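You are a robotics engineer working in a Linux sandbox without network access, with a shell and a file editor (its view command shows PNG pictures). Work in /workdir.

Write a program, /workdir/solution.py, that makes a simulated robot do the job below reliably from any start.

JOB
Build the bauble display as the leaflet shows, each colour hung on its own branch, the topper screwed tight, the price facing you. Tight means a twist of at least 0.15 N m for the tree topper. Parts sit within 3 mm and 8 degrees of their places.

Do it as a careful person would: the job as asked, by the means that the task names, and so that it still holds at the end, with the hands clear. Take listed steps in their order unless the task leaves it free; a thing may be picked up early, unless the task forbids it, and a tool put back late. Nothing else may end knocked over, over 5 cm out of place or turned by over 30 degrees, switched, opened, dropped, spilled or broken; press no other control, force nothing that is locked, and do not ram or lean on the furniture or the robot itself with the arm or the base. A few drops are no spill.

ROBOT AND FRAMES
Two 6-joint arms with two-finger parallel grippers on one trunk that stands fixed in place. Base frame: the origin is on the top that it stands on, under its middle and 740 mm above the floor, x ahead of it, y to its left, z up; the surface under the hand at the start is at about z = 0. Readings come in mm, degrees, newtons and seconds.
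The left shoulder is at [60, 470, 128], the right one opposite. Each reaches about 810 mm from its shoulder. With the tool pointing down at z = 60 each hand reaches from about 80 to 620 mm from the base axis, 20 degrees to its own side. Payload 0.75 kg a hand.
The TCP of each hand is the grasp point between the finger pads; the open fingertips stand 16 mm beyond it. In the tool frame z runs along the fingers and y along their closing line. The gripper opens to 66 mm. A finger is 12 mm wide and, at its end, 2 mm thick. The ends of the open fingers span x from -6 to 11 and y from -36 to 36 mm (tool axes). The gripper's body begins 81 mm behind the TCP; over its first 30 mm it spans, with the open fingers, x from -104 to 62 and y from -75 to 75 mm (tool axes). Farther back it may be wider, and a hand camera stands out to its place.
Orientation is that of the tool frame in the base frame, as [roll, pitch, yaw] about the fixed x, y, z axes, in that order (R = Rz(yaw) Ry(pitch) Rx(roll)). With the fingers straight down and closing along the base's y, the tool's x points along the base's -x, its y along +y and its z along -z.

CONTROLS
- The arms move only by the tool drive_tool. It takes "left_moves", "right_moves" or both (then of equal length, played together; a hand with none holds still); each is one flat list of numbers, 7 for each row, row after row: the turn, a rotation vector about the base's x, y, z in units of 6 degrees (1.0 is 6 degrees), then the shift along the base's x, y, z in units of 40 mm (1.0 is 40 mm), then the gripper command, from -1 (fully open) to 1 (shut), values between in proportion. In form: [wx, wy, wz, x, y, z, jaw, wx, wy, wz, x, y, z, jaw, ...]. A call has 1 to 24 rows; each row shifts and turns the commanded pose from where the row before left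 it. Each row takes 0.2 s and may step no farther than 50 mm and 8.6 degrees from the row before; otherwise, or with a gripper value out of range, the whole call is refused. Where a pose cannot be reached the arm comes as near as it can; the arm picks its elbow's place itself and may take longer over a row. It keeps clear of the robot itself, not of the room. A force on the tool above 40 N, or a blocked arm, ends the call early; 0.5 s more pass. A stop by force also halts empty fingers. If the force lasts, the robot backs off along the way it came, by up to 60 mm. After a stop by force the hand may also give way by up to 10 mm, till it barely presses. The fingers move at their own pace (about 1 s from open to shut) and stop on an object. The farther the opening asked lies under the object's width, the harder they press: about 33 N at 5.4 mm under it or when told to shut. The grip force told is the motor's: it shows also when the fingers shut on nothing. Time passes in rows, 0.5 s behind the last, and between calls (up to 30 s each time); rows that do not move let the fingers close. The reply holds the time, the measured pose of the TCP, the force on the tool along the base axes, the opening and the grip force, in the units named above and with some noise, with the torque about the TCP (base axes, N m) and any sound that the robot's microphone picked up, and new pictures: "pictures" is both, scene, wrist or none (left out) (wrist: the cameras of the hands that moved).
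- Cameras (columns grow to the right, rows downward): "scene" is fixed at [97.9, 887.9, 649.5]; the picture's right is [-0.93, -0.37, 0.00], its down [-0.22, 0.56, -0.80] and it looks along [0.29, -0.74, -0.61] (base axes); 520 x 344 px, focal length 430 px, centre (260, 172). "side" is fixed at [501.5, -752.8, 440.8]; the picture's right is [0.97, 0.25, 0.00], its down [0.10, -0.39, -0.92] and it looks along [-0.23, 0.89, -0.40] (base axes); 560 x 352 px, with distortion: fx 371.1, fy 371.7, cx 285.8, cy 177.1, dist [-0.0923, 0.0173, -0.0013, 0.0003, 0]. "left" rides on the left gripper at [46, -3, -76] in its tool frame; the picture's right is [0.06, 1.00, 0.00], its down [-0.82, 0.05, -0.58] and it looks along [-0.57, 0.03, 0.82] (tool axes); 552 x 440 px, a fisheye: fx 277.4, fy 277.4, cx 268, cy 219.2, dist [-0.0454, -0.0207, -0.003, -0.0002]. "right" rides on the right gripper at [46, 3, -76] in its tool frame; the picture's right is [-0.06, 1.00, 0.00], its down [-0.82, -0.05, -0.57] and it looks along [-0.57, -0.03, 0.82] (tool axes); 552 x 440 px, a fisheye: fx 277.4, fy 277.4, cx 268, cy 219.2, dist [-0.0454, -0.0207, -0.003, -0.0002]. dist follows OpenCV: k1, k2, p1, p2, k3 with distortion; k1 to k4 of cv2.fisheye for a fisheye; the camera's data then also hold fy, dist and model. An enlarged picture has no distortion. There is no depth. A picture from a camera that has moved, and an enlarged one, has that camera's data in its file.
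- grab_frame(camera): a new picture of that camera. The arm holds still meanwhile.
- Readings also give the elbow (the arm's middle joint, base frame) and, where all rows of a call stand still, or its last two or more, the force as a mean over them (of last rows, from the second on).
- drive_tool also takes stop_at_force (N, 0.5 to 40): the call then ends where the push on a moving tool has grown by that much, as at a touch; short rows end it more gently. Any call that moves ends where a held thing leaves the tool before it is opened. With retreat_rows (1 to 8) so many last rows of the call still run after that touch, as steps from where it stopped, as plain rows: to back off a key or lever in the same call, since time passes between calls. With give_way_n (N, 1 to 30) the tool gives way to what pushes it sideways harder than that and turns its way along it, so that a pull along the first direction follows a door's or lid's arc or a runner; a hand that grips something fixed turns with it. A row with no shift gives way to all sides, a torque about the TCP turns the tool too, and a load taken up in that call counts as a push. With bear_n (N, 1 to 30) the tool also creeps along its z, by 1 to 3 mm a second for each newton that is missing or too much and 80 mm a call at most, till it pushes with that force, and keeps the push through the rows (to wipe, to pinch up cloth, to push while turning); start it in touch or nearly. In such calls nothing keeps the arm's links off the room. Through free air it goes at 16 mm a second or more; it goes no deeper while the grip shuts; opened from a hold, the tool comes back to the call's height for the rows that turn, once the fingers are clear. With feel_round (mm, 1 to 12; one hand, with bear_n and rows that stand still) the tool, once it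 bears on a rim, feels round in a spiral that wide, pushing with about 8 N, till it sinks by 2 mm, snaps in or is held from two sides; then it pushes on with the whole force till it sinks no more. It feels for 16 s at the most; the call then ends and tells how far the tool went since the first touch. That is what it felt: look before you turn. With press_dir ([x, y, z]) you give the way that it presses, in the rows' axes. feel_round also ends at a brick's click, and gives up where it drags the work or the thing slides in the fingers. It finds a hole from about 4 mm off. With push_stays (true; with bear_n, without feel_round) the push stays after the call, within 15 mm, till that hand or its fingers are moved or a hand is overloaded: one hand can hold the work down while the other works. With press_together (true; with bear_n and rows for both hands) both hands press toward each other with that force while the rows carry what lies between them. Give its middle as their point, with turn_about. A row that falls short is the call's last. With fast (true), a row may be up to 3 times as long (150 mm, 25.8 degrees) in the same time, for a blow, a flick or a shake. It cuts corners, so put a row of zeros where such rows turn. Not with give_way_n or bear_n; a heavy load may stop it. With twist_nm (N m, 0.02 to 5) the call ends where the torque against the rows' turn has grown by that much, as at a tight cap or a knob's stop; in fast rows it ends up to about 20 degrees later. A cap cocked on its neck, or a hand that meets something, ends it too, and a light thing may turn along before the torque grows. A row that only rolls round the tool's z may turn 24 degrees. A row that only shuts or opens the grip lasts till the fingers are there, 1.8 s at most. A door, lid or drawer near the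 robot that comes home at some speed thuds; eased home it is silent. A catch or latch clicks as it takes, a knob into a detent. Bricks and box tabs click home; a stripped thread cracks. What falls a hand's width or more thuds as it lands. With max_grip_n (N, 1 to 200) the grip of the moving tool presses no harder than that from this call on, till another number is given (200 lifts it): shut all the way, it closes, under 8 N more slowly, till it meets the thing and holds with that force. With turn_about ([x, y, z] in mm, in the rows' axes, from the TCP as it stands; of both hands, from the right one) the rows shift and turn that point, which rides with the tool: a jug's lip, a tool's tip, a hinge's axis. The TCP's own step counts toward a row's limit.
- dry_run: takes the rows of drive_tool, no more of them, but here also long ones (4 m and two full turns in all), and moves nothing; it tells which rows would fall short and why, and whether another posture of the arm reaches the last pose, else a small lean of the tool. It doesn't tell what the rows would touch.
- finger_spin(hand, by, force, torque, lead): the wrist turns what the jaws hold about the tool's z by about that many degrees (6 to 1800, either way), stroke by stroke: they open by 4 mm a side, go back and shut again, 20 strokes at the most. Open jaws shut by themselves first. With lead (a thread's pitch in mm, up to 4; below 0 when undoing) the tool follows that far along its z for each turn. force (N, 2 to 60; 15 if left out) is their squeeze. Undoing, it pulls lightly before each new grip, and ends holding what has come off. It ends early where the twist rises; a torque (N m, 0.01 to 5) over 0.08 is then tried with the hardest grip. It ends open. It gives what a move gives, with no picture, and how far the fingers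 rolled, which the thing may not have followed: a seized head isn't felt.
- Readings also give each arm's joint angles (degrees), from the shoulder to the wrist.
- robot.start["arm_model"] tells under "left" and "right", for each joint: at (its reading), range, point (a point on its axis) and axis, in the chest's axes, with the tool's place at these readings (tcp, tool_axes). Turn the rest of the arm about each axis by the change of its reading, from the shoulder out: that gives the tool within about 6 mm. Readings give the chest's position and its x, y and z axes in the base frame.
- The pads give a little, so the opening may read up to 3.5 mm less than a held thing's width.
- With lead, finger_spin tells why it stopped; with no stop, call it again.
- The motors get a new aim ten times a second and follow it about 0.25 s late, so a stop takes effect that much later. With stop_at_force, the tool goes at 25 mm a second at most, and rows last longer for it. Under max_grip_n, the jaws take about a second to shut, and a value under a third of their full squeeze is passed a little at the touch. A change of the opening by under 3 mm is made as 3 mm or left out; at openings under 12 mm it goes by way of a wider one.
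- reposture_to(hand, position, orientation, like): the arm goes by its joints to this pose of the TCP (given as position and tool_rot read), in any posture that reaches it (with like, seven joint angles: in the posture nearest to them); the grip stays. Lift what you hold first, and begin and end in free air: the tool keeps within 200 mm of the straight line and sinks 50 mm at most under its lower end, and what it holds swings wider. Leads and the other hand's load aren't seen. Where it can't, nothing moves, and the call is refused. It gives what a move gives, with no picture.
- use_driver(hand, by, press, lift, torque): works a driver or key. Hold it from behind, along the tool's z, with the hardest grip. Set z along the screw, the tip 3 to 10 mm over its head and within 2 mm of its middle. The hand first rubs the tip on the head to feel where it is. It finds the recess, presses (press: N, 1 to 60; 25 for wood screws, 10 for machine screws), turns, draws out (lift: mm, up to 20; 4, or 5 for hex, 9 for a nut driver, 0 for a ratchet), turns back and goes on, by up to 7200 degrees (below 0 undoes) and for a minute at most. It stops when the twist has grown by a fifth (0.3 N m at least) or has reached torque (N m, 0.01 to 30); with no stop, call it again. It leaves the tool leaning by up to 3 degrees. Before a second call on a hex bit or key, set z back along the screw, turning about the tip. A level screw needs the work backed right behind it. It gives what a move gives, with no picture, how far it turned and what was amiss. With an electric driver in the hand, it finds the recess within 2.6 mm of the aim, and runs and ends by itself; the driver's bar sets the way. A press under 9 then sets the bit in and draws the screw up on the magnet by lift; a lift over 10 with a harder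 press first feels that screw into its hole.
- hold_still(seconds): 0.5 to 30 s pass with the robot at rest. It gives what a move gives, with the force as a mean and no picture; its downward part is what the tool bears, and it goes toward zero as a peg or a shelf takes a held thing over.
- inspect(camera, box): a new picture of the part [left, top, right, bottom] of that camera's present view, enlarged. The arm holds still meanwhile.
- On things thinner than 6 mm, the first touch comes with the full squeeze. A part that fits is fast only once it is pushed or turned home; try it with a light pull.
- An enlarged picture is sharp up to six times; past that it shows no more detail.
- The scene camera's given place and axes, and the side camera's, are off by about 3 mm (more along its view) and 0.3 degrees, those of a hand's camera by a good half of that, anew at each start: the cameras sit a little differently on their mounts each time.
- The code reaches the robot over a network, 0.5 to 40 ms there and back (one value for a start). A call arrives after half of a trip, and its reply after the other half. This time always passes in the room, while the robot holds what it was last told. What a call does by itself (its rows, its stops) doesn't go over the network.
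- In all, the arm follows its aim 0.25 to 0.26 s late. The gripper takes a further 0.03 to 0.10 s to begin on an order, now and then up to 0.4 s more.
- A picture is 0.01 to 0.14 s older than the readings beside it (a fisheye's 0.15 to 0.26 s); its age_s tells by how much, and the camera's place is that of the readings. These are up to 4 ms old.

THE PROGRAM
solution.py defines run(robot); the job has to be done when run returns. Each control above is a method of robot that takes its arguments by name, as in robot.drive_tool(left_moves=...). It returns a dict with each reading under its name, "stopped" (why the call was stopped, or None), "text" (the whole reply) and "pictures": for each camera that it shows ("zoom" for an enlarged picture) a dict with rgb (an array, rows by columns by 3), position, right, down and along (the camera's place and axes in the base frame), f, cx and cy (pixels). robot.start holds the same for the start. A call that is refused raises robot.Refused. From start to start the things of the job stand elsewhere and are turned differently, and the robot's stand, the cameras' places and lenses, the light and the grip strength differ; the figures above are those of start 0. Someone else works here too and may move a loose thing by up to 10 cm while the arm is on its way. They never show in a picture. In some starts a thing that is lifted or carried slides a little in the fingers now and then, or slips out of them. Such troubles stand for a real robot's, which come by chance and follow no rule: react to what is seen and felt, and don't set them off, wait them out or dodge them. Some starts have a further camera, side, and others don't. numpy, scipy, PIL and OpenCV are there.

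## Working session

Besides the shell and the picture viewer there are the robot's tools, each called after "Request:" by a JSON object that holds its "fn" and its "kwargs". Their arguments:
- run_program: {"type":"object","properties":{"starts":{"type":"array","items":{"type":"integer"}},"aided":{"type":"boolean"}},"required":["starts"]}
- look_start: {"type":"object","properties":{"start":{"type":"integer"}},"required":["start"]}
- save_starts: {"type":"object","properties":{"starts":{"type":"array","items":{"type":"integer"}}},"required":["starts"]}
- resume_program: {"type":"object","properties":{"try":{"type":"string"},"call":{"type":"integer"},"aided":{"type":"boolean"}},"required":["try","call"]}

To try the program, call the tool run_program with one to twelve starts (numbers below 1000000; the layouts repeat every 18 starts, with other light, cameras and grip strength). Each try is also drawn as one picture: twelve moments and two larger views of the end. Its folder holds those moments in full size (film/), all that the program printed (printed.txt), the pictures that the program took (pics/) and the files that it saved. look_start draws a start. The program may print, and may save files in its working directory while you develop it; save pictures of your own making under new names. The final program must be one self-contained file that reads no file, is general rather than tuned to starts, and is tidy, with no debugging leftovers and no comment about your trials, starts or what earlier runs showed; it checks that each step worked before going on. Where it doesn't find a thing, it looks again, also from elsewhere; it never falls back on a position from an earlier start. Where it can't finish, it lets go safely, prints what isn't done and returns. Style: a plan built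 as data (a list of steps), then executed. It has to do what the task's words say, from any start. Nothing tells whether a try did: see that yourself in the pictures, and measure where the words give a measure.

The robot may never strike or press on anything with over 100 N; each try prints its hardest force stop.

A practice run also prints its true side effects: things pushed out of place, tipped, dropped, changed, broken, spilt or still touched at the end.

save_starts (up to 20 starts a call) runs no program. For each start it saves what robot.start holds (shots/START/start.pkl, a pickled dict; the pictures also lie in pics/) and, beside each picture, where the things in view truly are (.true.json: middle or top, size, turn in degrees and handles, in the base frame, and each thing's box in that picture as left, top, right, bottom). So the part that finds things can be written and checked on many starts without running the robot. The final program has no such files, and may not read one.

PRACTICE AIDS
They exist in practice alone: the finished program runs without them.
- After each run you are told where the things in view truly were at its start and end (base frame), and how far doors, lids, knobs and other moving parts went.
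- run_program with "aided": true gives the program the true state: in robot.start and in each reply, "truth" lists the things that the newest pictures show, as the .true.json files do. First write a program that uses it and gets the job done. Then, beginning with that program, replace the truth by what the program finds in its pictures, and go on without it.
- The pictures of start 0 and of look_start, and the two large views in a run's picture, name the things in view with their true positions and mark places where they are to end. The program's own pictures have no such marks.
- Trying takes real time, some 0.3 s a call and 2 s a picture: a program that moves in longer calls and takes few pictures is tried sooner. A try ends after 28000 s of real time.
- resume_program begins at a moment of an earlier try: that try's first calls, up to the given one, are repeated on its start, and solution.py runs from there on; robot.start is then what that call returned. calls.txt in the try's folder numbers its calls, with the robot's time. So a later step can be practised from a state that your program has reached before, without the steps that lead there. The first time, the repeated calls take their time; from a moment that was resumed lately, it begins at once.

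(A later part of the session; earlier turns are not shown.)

Request:
{"fn": "run_program", "kwargs": {"starts": [20006,20115,19019,19128,19237,19346,19455,19564,21024,21136,21247,21347]}}

```text
start 20006: the program ran to its end; ended at 1815 s after 1267 calls; force stops 0; side effects: none; picture: runs/072_start20006/film.png
truly, at the start (base frame, mm): marble base middle [395.0, 146.0, 141.0], turned -78.0 degrees; long sleeve middle [407.0, 14.0, 38.0], turned -68.0 degrees; longest branch middle [397.0, -251.0, 7.0], turned 1.0 degrees; hooked bauble middle [215.0, 469.0, 47.0], turned -93.0 degrees; hooked bauble middle [272.0, 406.0, 47.0], turned -93.0 degrees; hooked bauble middle [269.0, 346.0, 47.0], turned -93.0 degrees; hooked bauble middle [395.0, 460.0, 47.0], turned -93.0 degrees; short sleeve middle [200.0, 204.0, 18.0], turned -116.0 degrees; long branch middle [427.0, -186.0, 7.0], turned 12.0 degrees; hooked bauble middle [209.0, 349.0, 47.0], turned -93.0 degrees; hooked bauble middle [335.0, 463.0, 47.0], turned -93.0 degrees; short sleeve middle [222.0, 252.0, 18.0], turned -74.0 degrees; short branch middle [381.0, -108.0, 7.0], turned 1.0 degrees; hooked bauble middle [275.0, 466.0, 47.0], turned -93.0 degrees; hooked bauble middle [329.0, 343.0, 47.0], turned -93.0 degrees; short sleeve middle [359.0, 263.0, 18.0], turned -60.0 degrees
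truly, at the end (base frame, mm): marble base middle [395.0, 145.0, 141.0], turned -79.0 degrees; long sleeve middle [395.0, 146.0, 68.0], turned -124.0 degrees; longest branch middle [395.0, 145.0, 112.0], turned 102.0 degrees; hooked bauble middle [381.0, 209.0, 78.0], turned 10.0 degrees; hooked bauble middle [407.0, 82.0, 78.0], turned 12.0 degrees; hooked bauble middle [370.0, 264.0, 78.0], turned 12.0 degrees; hooked bauble middle [419.0, 26.0, 78.0], turned 12.0 degrees; short sleeve middle [395.0, 146.0, 187.0], turned -9.0 degrees; long branch middle [395.0, 145.0, 162.0], turned -169.0 degrees; hooked bauble middle [299.0, 127.0, 128.0], turned -79.0 degrees; hooked bauble middle [491.0, 164.0, 128.0], turned -79.0 degrees; short sleeve middle [395.0, 146.0, 137.0], turned -151.0 degrees; short branch middle [395.0, 145.0, 212.0], turned 100.0 degrees; hooked bauble middle [382.0, 218.0, 178.0], turned 10.0 degrees; hooked bauble middle [407.0, 72.0, 178.0], turned 10.0 degrees; short sleeve middle [395.0, 145.0, 237.0], turned -132.0 degrees

start 20115: the program ran to its end; ended at 1757 s after 1243 calls; force stops 0; side effects: none; picture: runs/072_start20115/film.png
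truly, at the start (base frame, mm): marble base middle [356.0, 136.0, 141.0], turned -94.0 degrees; long sleeve middle [446.0, -6.0, 38.0], turned -89.0 degrees; longest branch middle [407.0, -261.0, 7.0], turned 5.0 degrees; hooked bauble middle [278.0, 467.0, 47.0], turned -94.0 degrees; hooked bauble middle [333.0, 403.0, 47.0], turned -94.0 degrees; hooked bauble middle [329.0, 343.0, 47.0], turned -94.0 degrees; hooked bauble middle [458.0, 453.0, 47.0], turned -94.0 degrees; short sleeve middle [194.0, 213.0, 18.0], turned -110.0 degrees; long branch middle [315.0, -177.0, 7.0], turned -10.0 degrees; hooked bauble middle [269.0, 347.0, 47.0], turned -94.0 degrees; hooked bauble middle [398.0, 458.0, 47.0], turned -94.0 degrees; short sleeve middle [192.0, 168.0, 18.0], turned -110.0 degrees; short branch middle [360.0, -91.0, 7.0], turned 1.0 degrees; hooked bauble middle [338.0, 462.0, 47.0], turned -94.0 degrees; hooked bauble middle [388.0, 338.0, 47.0], turned -94.0 degrees; short sleeve middle [287.0, 267.0, 18.0], turned -86.0 degrees
truly, at the end (base frame, mm): marble base middle [358.0, 136.0, 141.0], turned -96.0 degrees; long sleeve middle [357.0, 136.0, 68.0], turned 179.0 degrees; longest branch middle [357.0, 136.0, 112.0], turned 84.0 degrees; hooked bauble middle [364.0, 200.0, 78.0], turned -8.0 degrees; hooked bauble middle [351.0, 72.0, 78.0], turned -6.0 degrees; hooked bauble middle [370.0, 258.0, 78.0], turned -5.0 degrees; hooked bauble middle [345.0, 15.0, 78.0], turned -6.0 degrees; short sleeve middle [358.0, 137.0, 137.0], turned -58.0 degrees; long branch middle [358.0, 136.0, 162.0], turned 174.0 degrees; hooked bauble middle [456.0, 125.0, 128.0], turned -96.0 degrees; hooked bauble middle [260.0, 147.0, 128.0], turned -96.0 degrees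; short sleeve middle [357.0, 136.0, 237.0], turned -162.0 degrees; short branch middle [358.0, 136.0, 212.0], turned -99.0 degrees; hooked bauble middle [347.0, 62.0, 178.0], turned -8.0 degrees; hooked bauble middle [369.0, 210.0, 178.0], turned -8.0 degrees; short sleeve middle [358.0, 136.0, 187.0], turned -143.0 degrees

start 19019: the program ran to its end; ended at 1768 s after 1256 calls; force stops 0; side effects: none; picture: runs/072_start19019/film.png
truly, at the start (base frame, mm): marble base middle [350.0, 154.0, 141.0], turned -104.0 degrees; long sleeve middle [442.0, 31.0, 38.0], turned -97.0 degrees; longest branch middle [278.0, -204.0, 7.0], turned 2.0 degrees; hooked bauble middle [232.0, 492.0, 47.0], turned -91.0 degrees; hooked bauble middle [290.0, 431.0, 47.0], turned -91.0 degrees; hooked bauble middle [288.0, 371.0, 47.0], turned -91.0 degrees; hooked bauble middle [411.0, 487.0, 47.0], turned -91.0 degrees; short sleeve middle [202.0, 145.0, 18.0], turned -81.0 degrees; long branch middle [348.0, -158.0, 7.0], turned 0.0 degrees; hooked bauble middle [228.0, 372.0, 47.0], turned -91.0 degrees; hooked bauble middle [352.0, 489.0, 47.0], turned -91.0 degrees; short sleeve middle [210.0, 93.0, 18.0], turned -115.0 degrees; short branch middle [364.0, -93.0, 7.0], turned -1.0 degrees; hooked bauble middle [292.0, 491.0, 47.0], turned -91.0 degrees; hooked bauble middle [348.0, 369.0, 47.0], turned -91.0 degrees; short sleeve middle [232.0, 272.0, 18.0], turned -126.0 degrees
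truly, at the end (base frame, mm): marble base middle [343.0, 152.0, 141.0], turned -112.0 degrees; long sleeve middle [343.0, 151.0, 68.0], turned 142.0 degrees; longest branch middle [343.0, 152.0, 112.0], turned 68.0 degrees; hooked bauble middle [367.0, 212.0, 78.0], turned -24.0 degrees; hooked bauble middle [319.0, 91.0, 78.0], turned -22.0 degrees; hooked bauble middle [388.0, 264.0, 78.0], turned -22.0 degrees; hooked bauble middle [298.0, 40.0, 78.0], turned -22.0 degrees; short sleeve middle [342.0, 152.0, 187.0], turned -130.0 degrees; long branch middle [343.0, 152.0, 162.0], turned 158.0 degrees; hooked bauble middle [252.0, 189.0, 128.0], turned -111.0 degrees; hooked bauble middle [433.0, 115.0, 128.0], turned -111.0 degrees; short sleeve middle [342.0, 152.0, 237.0], turned -162.0 degrees; short branch middle [343.0, 152.0, 212.0], turned -114.0 degrees; hooked bauble middle [312.0, 84.0, 178.0], turned -24.0 degrees; hooked bauble middle [373.0, 220.0, 178.0], turned -24.0 degrees; short sleeve middle [342.0, 152.0, 137.0], turned 152.0 degrees

start 19128: the program ran to its end; ended at 1775 s after 1255 calls; force stops 0; side effects: none; picture: runs/072_start19128/film.png
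truly, at the start (base frame, mm): marble base middle [406.0, 134.0, 141.0], turned -90.0 degrees; long sleeve middle [496.0, -17.0, 38.0], turned -103.0 degrees; longest branch middle [479.0, -240.0, 7.0], turned -6.0 degrees; hooked bauble middle [276.0, 478.0, 47.0], turned -97.0 degrees; hooked bauble middle [328.0, 411.0, 47.0], turned -97.0 degrees; hooked bauble middle [321.0, 351.0, 47.0], turned -97.0 degrees; hooked bauble middle [454.0, 455.0, 47.0], turned -97.0 degrees; short sleeve middle [236.0, 263.0, 18.0], turned -82.0 degrees; long branch middle [426.0, -165.0, 7.0], turned 10.0 degrees; hooked bauble middle [261.0, 359.0, 47.0], turned -97.0 degrees; hooked bauble middle [395.0, 463.0, 47.0], turned -97.0 degrees; short sleeve middle [277.0, 218.0, 18.0], turned -85.0 degrees; short branch middle [403.0, -95.0, 7.0], turned 2.0 degrees; hooked bauble middle [335.0, 470.0, 47.0], turned -97.0 degrees; hooked bauble middle [380.0, 344.0, 47.0], turned -97.0 degrees; short sleeve middle [387.0, 268.0, 18.0], turned -101.0 degrees
truly, at the end (base frame, mm): marble base middle [409.0, 135.0, 141.0], turned -92.0 degrees; long sleeve middle [408.0, 135.0, 68.0], turned -170.0 degrees; longest branch middle [408.0, 135.0, 112.0], turned 88.0 degrees; hooked bauble middle [406.0, 70.0, 78.0], turned 0.0 degrees; hooked bauble middle [411.0, 200.0, 78.0], turned -5.0 degrees; hooked bauble middle [404.0, 13.0, 78.0], turned -2.0 degrees; hooked bauble middle [413.0, 257.0, 78.0], turned -2.0 degrees; short sleeve middle [408.0, 136.0, 137.0], turned 129.0 degrees; long branch middle [409.0, 135.0, 162.0], turned 179.0 degrees; hooked bauble middle [311.0, 137.0, 128.0], turned -92.0 degrees; hooked bauble middle [506.0, 132.0, 128.0], turned -91.0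 degrees; short sleeve middle [408.0, 135.0, 187.0], turned -138.0 degrees; short branch middle [409.0, 135.0, 212.0], turned 88.0 degrees; hooked bauble middle [412.0, 209.0, 178.0], turned -2.0 degrees; hooked bauble middle [405.0, 61.0, 178.0], turned -3.0 degrees; short sleeve middle [408.0, 135.0, 237.0], turned -152.0 degrees

start 19237: the program ran to its end; ended at 1860 s after 1312 calls; force stops 0; side effects: none; picture: runs/072_start19237/film.png
truly, at the start (base frame, mm): marble base middle [406.0, 141.0, 141.0], turned -72.0 degrees; long sleeve middle [428.0, 24.0, 38.0], turned -89.0 degrees; longest branch middle [305.0, -213.0, 7.0], turned 5.0 degrees; hooked bauble middle [309.0, 472.0, 47.0], turned -93.0 degrees; hooked bauble middle [365.0, 409.0, 47.0], turned -93.0 degrees; hooked bauble middle [362.0, 349.0, 47.0], turned -93.0 degrees; hooked bauble middle [489.0, 461.0, 47.0], turned -93.0 degrees; short sleeve middle [176.0, 220.0, 18.0], turned -85.0 degrees; long branch middle [381.0, -150.0, 7.0], turned 3.0 degrees; hooked bauble middle [302.0, 353.0, 47.0], turned -93.0 degrees; hooked bauble middle [429.0, 465.0, 47.0], turned -93.0 degrees; short sleeve middle [286.0, 179.0, 18.0], turned -94.0 degrees; short branch middle [343.0, -99.0, 7.0], turned -1.0 degrees; hooked bauble middle [369.0, 469.0, 47.0], turned -93.0 degrees; hooked bauble middle [422.0, 345.0, 47.0], turned -93.0 degrees; short sleeve middle [344.0, 280.0, 18.0], turned -126.0 degrees
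truly, at the end (base frame, mm): marble base middle [417.0, 145.0, 141.0], turned -84.0 degrees; long sleeve middle [417.0, 145.0, 68.0], turned -159.0 degrees; longest branch middle [417.0, 145.0, 112.0], turned 92.0 degrees; hooked bauble middle [415.0, 211.0, 78.0], turned -1.0 degrees; hooked bauble middle [420.0, 80.0, 78.0], turned 6.0 degrees; hooked bauble middle [412.0, 268.0, 78.0], turned 2.0 degrees; hooked bauble middle [422.0, 24.0, 78.0], turned 3.0 degrees; short sleeve middle [417.0, 145.0, 137.0], turned 78.0 degrees; long branch middle [417.0, 145.0, 162.0], turned -175.0 degrees; hooked bauble middle [320.0, 137.0, 128.0], turned -85.0 degrees; hooked bauble middle [514.0, 154.0, 128.0], turned -85.0 degrees; short sleeve middle [418.0, 146.0, 237.0], turned -132.0 degrees; short branch middle [417.0, 145.0, 212.0], turned -87.0 degrees; hooked bauble middle [422.0, 72.0, 178.0], turned 7.0 degrees; hooked bauble middle [413.0, 219.0, 178.0], turned 3.0 degrees; short sleeve middle [417.0, 146.0, 187.0], turned 142.0 degrees

start 19346: the program ran to its end; ended at 1780 s after 1266 calls; force stops 0; side effects: none; picture: runs/072_start19346/film.png
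truly, at the start (base frame, mm): marble base middle [359.0, 119.0, 141.0], turned -90.0 degrees; long sleeve middle [419.0, 18.0, 38.0], turned -65.0 degrees; longest branch middle [439.0, -246.0, 7.0], turned -2.0 degrees; hooked bauble middle [259.0, 470.0, 47.0], turned -87.0 degrees; hooked bauble middle [323.0, 414.0, 47.0], turned -87.0 degrees; hooked bauble middle [326.0, 354.0, 47.0], turned -87.0 degrees; hooked bauble middle [439.0, 481.0, 47.0], turned -87.0 degrees; short sleeve middle [185.0, 202.0, 18.0], turned -129.0 degrees; long branch middle [309.0, -175.0, 7.0], turned 5.0 degrees; hooked bauble middle [267.0, 351.0, 47.0], turned -87.0 degrees; hooked bauble middle [379.0, 478.0, 47.0], turned -87.0 degrees; short sleeve middle [177.0, 125.0, 18.0], turned -90.0 degrees; short branch middle [347.0, -105.0, 7.0], turned 1.0 degrees; hooked bauble middle [319.0, 474.0, 47.0], turned -87.0 degrees; hooked bauble middle [386.0, 358.0, 47.0], turned -87.0 degrees; short sleeve middle [261.0, 257.0, 18.0], turned -127.0 degrees
truly, at the end (base frame, mm): marble base middle [361.0, 120.0, 141.0], turned -92.0 degrees; long sleeve middle [361.0, 120.0, 68.0], turned -20.0 degrees; longest branch middle [361.0, 120.0, 112.0], turned 88.0 degrees; hooked bauble middle [359.0, 54.0, 78.0], turned -1.0 degrees; hooked bauble middle [363.0, 184.0, 78.0], turned -5.0 degrees; hooked bauble middle [357.0, -3.0, 78.0], turned -2.0 degrees; hooked bauble middle [365.0, 242.0, 78.0], turned -2.0 degrees; short sleeve middle [361.0, 120.0, 187.0], turned 166.0 degrees; long branch middle [361.0, 120.0, 162.0], turned 178.0 degrees; hooked bauble middle [262.0, 124.0, 128.0], turned -93.0 degrees; hooked bauble middle [459.0, 116.0, 128.0], turned -92.0 degrees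; short sleeve middle [361.0, 120.0, 237.0], turned -131.0 degrees; short branch middle [361.0, 120.0, 212.0], turned -94.0 degrees; hooked bauble middle [357.0, 46.0, 178.0], turned -3.0 degrees; hooked bauble middle [365.0, 194.0, 178.0], turned -4.0 degrees; short sleeve middle [361.0, 120.0, 137.0], turned 133.0 degrees

start 19455: the program ran to its end; ended at 1837 s after 1298 calls; force stops 0; side effects: none; picture: runs/072_start19455/film.png
truly, at the start (base frame, mm): marble base middle [388.0, 99.0, 141.0], turned -90.0 degrees; long sleeve middle [467.0, -32.0, 38.0], turned -83.0 degrees; longest branch middle [249.0, -224.0, 7.0], turned -1.0 degrees; hooked bauble middle [232.0, 459.0, 47.0], turned -86.0 degrees; hooked bauble middle [296.0, 404.0, 47.0], turned -86.0 degrees; hooked bauble middle [301.0, 344.0, 47.0], turned -86.0 degrees; hooked bauble middle [412.0, 473.0, 47.0], turned -86.0 degrees; short sleeve middle [216.0, 167.0, 18.0], turned -93.0 degrees; long branch middle [384.0, -171.0, 7.0], turned 4.0 degrees; hooked bauble middle [241.0, 340.0, 47.0], turned -86.0 degrees; hooked bauble middle [352.0, 468.0, 47.0], turned -86.0 degrees; short sleeve middle [284.0, 228.0, 18.0], turned -53.0 degrees; short branch middle [297.0, -114.0, 7.0], turned -4.0 degrees; hooked bauble middle [292.0, 464.0, 47.0], turned -86.0 degrees; hooked bauble middle [361.0, 349.0, 47.0], turned -86.0 degrees; short sleeve middle [420.0, 210.0, 18.0], turned -60.0 degrees
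truly, at the end (base frame, mm): marble base middle [389.0, 99.0, 141.0], turned -91.0 degrees; long sleeve middle [389.0, 100.0, 68.0], turned 16.0 degrees; longest branch middle [389.0, 100.0, 112.0], turned 89.0 degrees; hooked bauble middle [390.0, 165.0, 78.0], turned -4.0 degrees; hooked bauble middle [388.0, 35.0, 78.0], turned 3.0 degrees; hooked bauble middle [391.0, 222.0, 78.0], turned -1.0 degrees; hooked bauble middle [388.0, -23.0, 78.0], turned -1.0 degrees; short sleeve middle [389.0, 99.0, 187.0], turned -156.0 degrees; long branch middle [389.0, 100.0, 162.0], turned 178.0 degrees; hooked bauble middle [292.0, 103.0, 128.0], turned -92.0 degrees; hooked bauble middle [488.0, 97.0, 128.0], turned -91.0 degrees; short sleeve middle [389.0, 100.0, 137.0], turned -106.0 degrees; short branch middle [389.0, 99.0, 212.0], turned 87.0 degrees; hooked bauble middle [386.0, 26.0, 178.0], turned -3.0 degrees; hooked bauble middle [393.0, 173.0, 178.0], turned -3.0 degrees; short sleeve middle [389.0, 100.0, 237.0], turned 22.0 degrees

start 19564: the program ran to its end; ended at 1857 s after 1326 calls; force stops 0; side effects: none; picture: runs/072_start19564/film.png
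truly, at the start (base frame, mm): marble base middle [375.0, 151.0, 141.0], turned -128.0 degrees; long sleeve middle [446.0, -4.0, 38.0], turned -103.0 degrees; longest branch middle [383.0, -237.0, 7.0], turned -7.0 degrees; hooked bauble middle [228.0, 487.0, 47.0], turned -97.0 degrees; hooked bauble middle [280.0, 420.0, 47.0], turned -97.0 degrees; hooked bauble middle [272.0, 360.0, 47.0], turned -97.0 degrees; hooked bauble middle [407.0, 464.0, 47.0], turned -97.0 degrees; short sleeve middle [224.0, 257.0, 18.0], turned -110.0 degrees; long branch middle [372.0, -169.0, 7.0], turned -5.0 degrees; hooked bauble middle [213.0, 368.0, 47.0], turned -97.0 degrees; hooked bauble middle [347.0, 472.0, 47.0], turned -97.0 degrees; short sleeve middle [360.0, 276.0, 18.0], turned -94.0 degrees; short branch middle [345.0, -109.0, 7.0], turned 1.0 degrees; hooked bauble middle [288.0, 479.0, 47.0], turned -97.0 degrees; hooked bauble middle [332.0, 353.0, 47.0], turned -97.0 degrees; short sleeve middle [216.0, 139.0, 18.0], turned -65.0 degrees
truly, at the end (base frame, mm): marble base middle [367.0, 144.0, 141.0], turned -123.0 degrees; long sleeve middle [367.0, 145.0, 68.0], turned 144.0 degrees; longest branch middle [367.0, 144.0, 112.0], turned 61.0 degrees; hooked bauble middle [335.0, 87.0, 78.0], turned -27.0 degrees; hooked bauble middle [399.0, 202.0, 78.0], turned -29.0 degrees; hooked bauble middle [308.0, 38.0, 78.0], turned -29.0 degrees; hooked bauble middle [427.0, 251.0, 78.0], turned -29.0 degrees; short sleeve middle [367.0, 145.0, 137.0], turned 85.0 degrees; long branch middle [367.0, 144.0, 162.0], turned 150.0 degrees; hooked bauble middle [452.0, 96.0, 128.0], turned -120.0 degrees; hooked bauble middle [282.0, 192.0, 128.0], turned -120.0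 degrees; short sleeve middle [367.0, 145.0, 187.0], turned -135.0 degrees; short branch middle [367.0, 145.0, 212.0], turned 57.0 degrees; hooked bauble middle [408.0, 206.0, 178.0], turned -33.0 degrees; hooked bauble middle [326.0, 83.0, 178.0], turned -33.0 degrees; short sleeve middle [367.0, 145.0, 237.0], turned -114.0 degrees

start 21024: the program ran to its end; ended at 1758 s after 1226 calls; force stops 0; side effects: none; picture: runs/072_start21024/film.png
truly, at the start (base frame, mm): marble base middle [373.0, 153.0, 142.0], turned -82.0 degrees; long sleeve middle [444.0, -2.0, 38.0], turned -101.0 degrees; longest branch middle [346.0, -242.0, 7.0], turned 13.0 degrees; hooked bauble middle [256.0, 486.0, 47.0], turned -98.0 degrees; hooked bauble middle [307.0, 418.0, 47.0], turned -98.0 degrees; hooked bauble middle [299.0, 359.0, 47.0], turned -98.0 degrees; hooked bauble middle [434.0, 462.0, 47.0], turned -98.0 degrees; short sleeve middle [158.0, 228.0, 18.0], turned -79.0 degrees; long branch middle [376.0, -155.0, 7.0], turned -4.0 degrees; hooked bauble middle [240.0, 367.0, 47.0], turned -98.0 degrees; hooked bauble middle [375.0, 470.0, 47.0], turned -98.0 degrees; short sleeve middle [355.0, 278.0, 18.0], turned -93.0 degrees; short branch middle [357.0, -102.0, 7.0], turned -1.0 degrees; hooked bauble middle [315.0, 478.0, 47.0], turned -98.0 degrees; hooked bauble middle [359.0, 351.0, 47.0], turned -98.0 degrees; short sleeve middle [401.0, 270.0, 18.0], turned -54.0 degrees
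truly, at the end (base frame, mm): marble base middle [373.0, 153.0, 141.0], turned -82.0 degrees; long sleeve middle [372.0, 153.0, 68.0], turned -94.0 degrees; longest branch middle [373.0, 153.0, 112.0], turned 97.0 degrees; hooked bauble middle [365.0, 218.0, 78.0], turned 6.0 degrees; hooked bauble middle [381.0, 89.0, 78.0], turned 10.0 degrees; hooked bauble middle [357.0, 274.0, 78.0], turned 7.0 degrees; hooked bauble middle [389.0, 33.0, 78.0], turned 8.0 degrees; short sleeve middle [373.0, 154.0, 137.0], turned 84.0 degrees; long branch middle [373.0, 154.0, 162.0], turned -172.0 degrees; hooked bauble middle [470.0, 168.0, 128.0], turned -81.0 degrees; hooked bauble middle [277.0, 139.0, 128.0], turned -82.0 degrees; short sleeve middle [373.0, 153.0, 187.0], turned -156.0 degrees; short branch middle [373.0, 153.0, 212.0], turned -84.0 degrees; hooked bauble middle [381.0, 80.0, 178.0], turned 6.0 degrees; hooked bauble middle [365.0, 227.0, 178.0], turned 6.0 degrees; short sleeve middle [373.0, 153.0, 237.0], turned 45.0 degrees

start 21136: the program ran to its end; ended at 1724 s after 1222 calls; force stops 0; side effects: none; picture: runs/072_start21136/film.png
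truly, at the start (base frame, mm): marble base middle [418.0, 133.0, 141.0], turned -90.0 degrees; long sleeve middle [474.0, -37.0, 38.0], turned -120.0 degrees; longest branch middle [393.0, -240.0, 7.0], turned 2.0 degrees; hooked bauble middle [227.0, 456.0, 47.0], turned -88.0 degrees; hooked bauble middle [289.0, 398.0, 47.0], turned -88.0 degrees; hooked bauble middle [290.0, 338.0, 47.0], turned -88.0 degrees; hooked bauble middle [407.0, 461.0, 47.0], turned -88.0 degrees; short sleeve middle [152.0, 157.0, 18.0], turned -86.0 degrees; long branch middle [354.0, -176.0, 7.0], turned 6.0 degrees; hooked bauble middle [230.0, 336.0, 47.0], turned -88.0 degrees; hooked bauble middle [347.0, 460.0, 47.0], turned -88.0 degrees; short sleeve middle [289.0, 200.0, 18.0], turned -78.0 degrees; short branch middle [378.0, -109.0, 7.0], turned -5.0 degrees; hooked bauble middle [287.0, 458.0, 47.0], turned -88.0 degrees; hooked bauble middle [350.0, 340.0, 47.0], turned -88.0 degrees; short sleeve middle [405.0, 260.0, 18.0], turned -63.0 degrees
truly, at the end (base frame, mm): marble base middle [419.0, 133.0, 141.0], turned -91.0 degrees; long sleeve middle [418.0, 133.0, 68.0], turned -94.0 degrees; longest branch middle [418.0, 133.0, 112.0], turned 89.0 degrees; hooked bauble middle [419.0, 198.0, 78.0], turned -3.0 degrees; hooked bauble middle [418.0, 68.0, 78.0], turned 4.0 degrees; hooked bauble middle [420.0, 256.0, 78.0], turned 0.0 degrees; hooked bauble middle [417.0, 11.0, 78.0], turned 0.0 degrees; short sleeve middle [418.0, 133.0, 137.0], turned 80.0 degrees; long branch middle [418.0, 134.0, 162.0], turned 179.0 degrees; hooked bauble middle [321.0, 135.0, 128.0], turned -90.0 degrees; hooked bauble middle [517.0, 132.0, 128.0], turned -90.0 degrees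; short sleeve middle [418.0, 134.0, 187.0], turned -134.0 degrees; short branch middle [418.0, 134.0, 212.0], turned -92.0 degrees; hooked bauble middle [421.0, 207.0, 178.0], turned -2.0 degrees; hooked bauble middle [416.0, 59.0, 178.0], turned -1.0 degrees; short sleeve middle [418.0, 134.0, 237.0], turned -116.0 degrees

start 21247: the program ran to its end; ended at 1912 s after 1321 calls; force stops 0; side effects: none; picture: runs/072_start21247/film.png
truly, at the start (base frame, mm): marble base middle [366.0, 107.0, 141.0], turned -83.0 degrees; long sleeve middle [471.0, 45.0, 38.0], turned -118.0 degrees; longest branch middle [288.0, -220.0, 7.0], turned 3.0 degrees; hooked bauble middle [267.0, 468.0, 47.0], turned -91.0 degrees; hooked bauble middle [326.0, 407.0, 47.0], turned -91.0 degrees; hooked bauble middle [326.0, 347.0, 47.0], turned -91.0 degrees; hooked bauble middle [447.0, 465.0, 47.0], turned -91.0 degrees; short sleeve middle [371.0, 212.0, 18.0], turned -80.0 degrees; long branch middle [345.0, -169.0, 7.0], turned 2.0 degrees; hooked bauble middle [266.0, 348.0, 47.0], turned -91.0 degrees; hooked bauble middle [387.0, 466.0, 47.0], turned -91.0 degrees; short sleeve middle [246.0, 165.0, 18.0], turned -61.0 degrees; short branch middle [341.0, -111.0, 7.0], turned 3.0 degrees; hooked bauble middle [327.0, 467.0, 47.0], turned -91.0 degrees; hooked bauble middle [386.0, 346.0, 47.0], turned -91.0 degrees; short sleeve middle [193.0, 140.0, 18.0], turned -120.0 degrees
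truly, at the end (base frame, mm): marble base middle [368.0, 108.0, 141.0], turned -86.0 degrees; long sleeve middle [369.0, 109.0, 68.0], turned -28.0 degrees; longest branch middle [368.0, 108.0, 112.0], turned -89.0 degrees; hooked bauble middle [370.0, 43.0, 78.0], turned 5.0 degrees; hooked bauble middle [368.0, 173.0, 78.0], turned -2.0 degrees; hooked bauble middle [370.0, -14.0, 78.0], turned 1.0 degrees; hooked bauble middle [367.0, 230.0, 78.0], turned 1.0 degrees; short sleeve middle [368.0, 109.0, 237.0], turned 29.0 degrees; long branch middle [368.0, 108.0, 162.0], turned -177.0 degrees; hooked bauble middle [271.0, 103.0, 128.0], turned -87.0 degrees; hooked bauble middle [467.0, 114.0, 128.0], turned -87.0 degrees; short sleeve middle [368.0, 109.0, 187.0], turned -110.0 degrees; short branch middle [368.0, 108.0, 212.0], turned 92.0 degrees; hooked bauble middle [366.0, 182.0, 178.0], turned 2.0 degrees; hooked bauble middle [371.0, 34.0, 178.0], turned 2.0 degrees; short sleeve middle [368.0, 108.0, 137.0], turned -115.0 degrees

start 21347: the program ran to its end; ended at 1763 s after 1232 calls; force stops 0; side effects: none; picture: runs/072_start21347/film.png
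truly, at the start (base frame, mm): marble base middle [386.0, 141.0, 141.0], turned -93.0 degrees; long sleeve middle [489.0, 15.0, 38.0], turned -98.0 degrees; longest branch middle [384.0, -253.0, 7.0], turned -8.0 degrees; hooked bauble middle [229.0, 456.0, 47.0], turned -81.0 degrees; hooked bauble middle [298.0, 406.0, 47.0], turned -81.0 degrees; hooked bauble middle [307.0, 347.0, 47.0], turned -81.0 degrees; hooked bauble middle [407.0, 484.0, 47.0], turned -81.0 degrees; short sleeve middle [187.0, 199.0, 18.0], turned -76.0 degrees; long branch middle [297.0, -154.0, 7.0], turned -5.0 degrees; hooked bauble middle [248.0, 337.0, 47.0], turned -81.0 degrees; hooked bauble middle [347.0, 475.0, 47.0], turned -81.0 degrees; short sleeve middle [268.0, 192.0, 18.0], turned -124.0 degrees; short branch middle [354.0, -105.0, 7.0], turned 0.0 degrees; hooked bauble middle [288.0, 465.0, 47.0], turned -81.0 degrees; hooked bauble middle [367.0, 356.0, 47.0], turned -81.0 degrees; short sleeve middle [254.0, 268.0, 18.0], turned -68.0 degrees
truly, at the end (base frame, mm): marble base middle [387.0, 142.0, 141.0], turned -94.0 degrees; long sleeve middle [387.0, 142.0, 68.0], turned 161.0 degrees; longest branch middle [387.0, 141.0, 112.0], turned -95.0 degrees; hooked bauble middle [392.0, 205.0, 78.0], turned -8.0 degrees; hooked bauble middle [382.0, 77.0, 78.0], turned -5.0 degrees; hooked bauble middle [397.0, 263.0, 78.0], turned -5.0 degrees; hooked bauble middle [377.0, 20.0, 78.0], turned -5.0 degrees; short sleeve middle [387.0, 142.0, 187.0], turned -133.0 degrees; long branch middle [387.0, 141.0, 162.0], turned 175.0 degrees; hooked bauble middle [485.0, 133.0, 128.0], turned -94.0 degrees; hooked bauble middle [289.0, 149.0, 128.0], turned -94.0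 degrees; short sleeve middle [387.0, 142.0, 237.0], turned 178.0 degrees; short branch middle [387.0, 142.0, 212.0], turned -97.0 degrees; hooked bauble middle [379.0, 69.0, 178.0], turned -6.0 degrees; hooked bauble middle [396.0, 215.0, 178.0], turned -6.0 degrees; short sleeve middle [387.0, 142.0, 137.0], turned -103.0 degrees
```

```bash
cd /workdir && cat runs/072*/printed.txt | wc -l; python endcheck.py 072; ls runs/072_start19564/film; grep -n "def square_up" -A48 src/h_post.py | cut -d- -f2- ; cat src/j_topper.py
```

```text
0
00_0s.png
01_53s.png
02_113s.png
03_181s.png
04_285s.png
05_433s.png
06_662s.png
07_816s.png
08_1007s.png
09_1246s.png
10_1537s.png
11_1857s.png
143:def square_up(cell, name, most):
    """Where the base stands too far askew for the arm's reach, turns it toward the robot, by so many degrees at most."""
    goal = heading(cell.base[:, 0]) - np.clip(wrap(heading(cell.base[:, 0]) + 88), -most, most)
    for _ in range(4):
        by = wrap(goal - heading(cell.base[:, 0]))
        if abs(by) > 4 and overstretched(cell):
            turn_base(cell, cell.fitted(name), by + 3 * np.sign(by))


# ---------------------------------------------------------------- the topper

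STROKE, NOTCH, TIGHT = 90, 15, 0.32


def topper_gap(cell, thing):
    """Finds the tree anew by its top branch, and tells how high the topper stands over that."""
    arm, branch = cell.left, cell.fitted("shortest branch")
    picture = cell.close_up(arm, thing, thing.place, [branch.body.cloud_at(branch.place)[:, :3]])
    hub = cell.match(picture, branch, branch.place, [5, 5, 2, 0.5, 0.5, 8], 15, range(-20, 21, 4))
    if hub is None:
        raise Trouble("the tree is not where it was")
    cell.move_base(hub @ inverse(branch.seat))
    found = cell.match(picture, thing, hub @ pose((0, 0, branch.kind.half + 2.5)), [0.7, 0.7, 4, 1, 1, 0.1], 6, least=0.38)
    if found is None:
        raise Trouble("the topper is not on the stud")
    gap = carry(inverse(hub), found[:3, 3])[2] - branch.kind.half
    thing.place = cell.base @ pose((0, 0, POST_TOP + gap))
    return gap


def set_on_stud(cell, name, seat):
    """Stands the topper on the start of the stud's thread."""
    thing, _, base = onto_stud(cell, name, seat, 9)
    let_go(cell.left, base @ seat, 25)
    gap = topper_gap(cell, thing)
    note("gap", gap)
    if gap > 8:
        raise Trouble("the topper is not down on the stud")
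    cell.seat(thing)


def notches(cell, thing, start, press):
    """Turns the left hand clockwise, a notch at a time, and tells the turn and the twist that is read after each."""
    for yaw in start - np.arange(NOTCH, STROKE + 1, NOTCH):
        swing(cell.left, shifted(thing.place, [0, 0, -press]), yaw + NOTCH, yaw, 8, free=not press, rest=1)
        yield yaw, cell.reply["left_ft_torque"][2]


def stroke(cell, thing, start, friction):
    """Grips the topper and turns it, bearing down to steady the base. Tells the turn at the end and the twist there."""
    arm, twists = cell.left, []
    arm.close()
    for (yaw, reading), idle in zip(notches(cell, thing, start, 4.0), friction):
        twists.append(reading - idle)
        if twists[-1] > TIGHT or sum(twist > TIGHT / 2 for twist in twists) > 2:
            break
    note("stroke", np.array(twists) * 10, difference(arm.tool, thing.place @ upright(0, 0, 0, yaw) @ arm.grip.tool), arm.width)
    return yaw, twists[-1]


def tighten(cell, name, seat):
    """Screws the topper down, stroke by stroke, till it is tight. A stroke with open fingers tells the joints' own friction."""
    arm, thing = cell.left, cell.fitted(name)
    arm.grip = thing.kind.grips[0]
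    arm.opening, thing.place = arm.grip.opening, cell.base @ pose(thing.seat[:3, 3])
    start = choose_yaw(cell, thing, seat, inverse(arm.grip.tool), (0, -STROKE / 2, -STROKE))
    if start is None:
        raise Trouble("the left hand cannot reach round the topper")
    arm.travel(backed(thing.place @ upright(0, 0, 0, start) @ arm.grip.tool, 30), cell.room(arm))
    topper_gap(cell, thing)
    arm.settle(thing.place @ upright(0, 0, 0, start) @ arm.grip.tool)
    friction = [reading for _, reading in notches(cell, thing, start, 0.0)]
    yaw, enough = start - STROKE, TIGHT
    for _ in range(45):
        swing(arm, thing.place, yaw, start, 20)
        yaw, twist = stroke(cell, thing, start, friction)
        if twist > TIGHT and thing.place[2, 3] > POST_TOP + 2.5:
            swing(arm, thing.place, yaw, start, 10, free=False)
            yaw = start
        arm.drive([arm.trail.aim(arm.read)])
        arm.open_to(arm.grip.opening)
        before, gap = cell.base, topper_gap(cell, thing)
        turned = difference(cell.base, before)[5]
        note("gap", gap, difference(cell.base, before))
        start, yaw = start - turned, yaw - turned
        if twist > enough and gap < 1.8:
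            break
        if turned < -5:
            enough = max(0.2, enough - 0.06)
    else:
        raise Trouble("the topper does not get tight")
    arm.move(backed(arm.tool, 60), 10)
    arm.trace, thing.seat = [], seat
    cell.follow_base()
```

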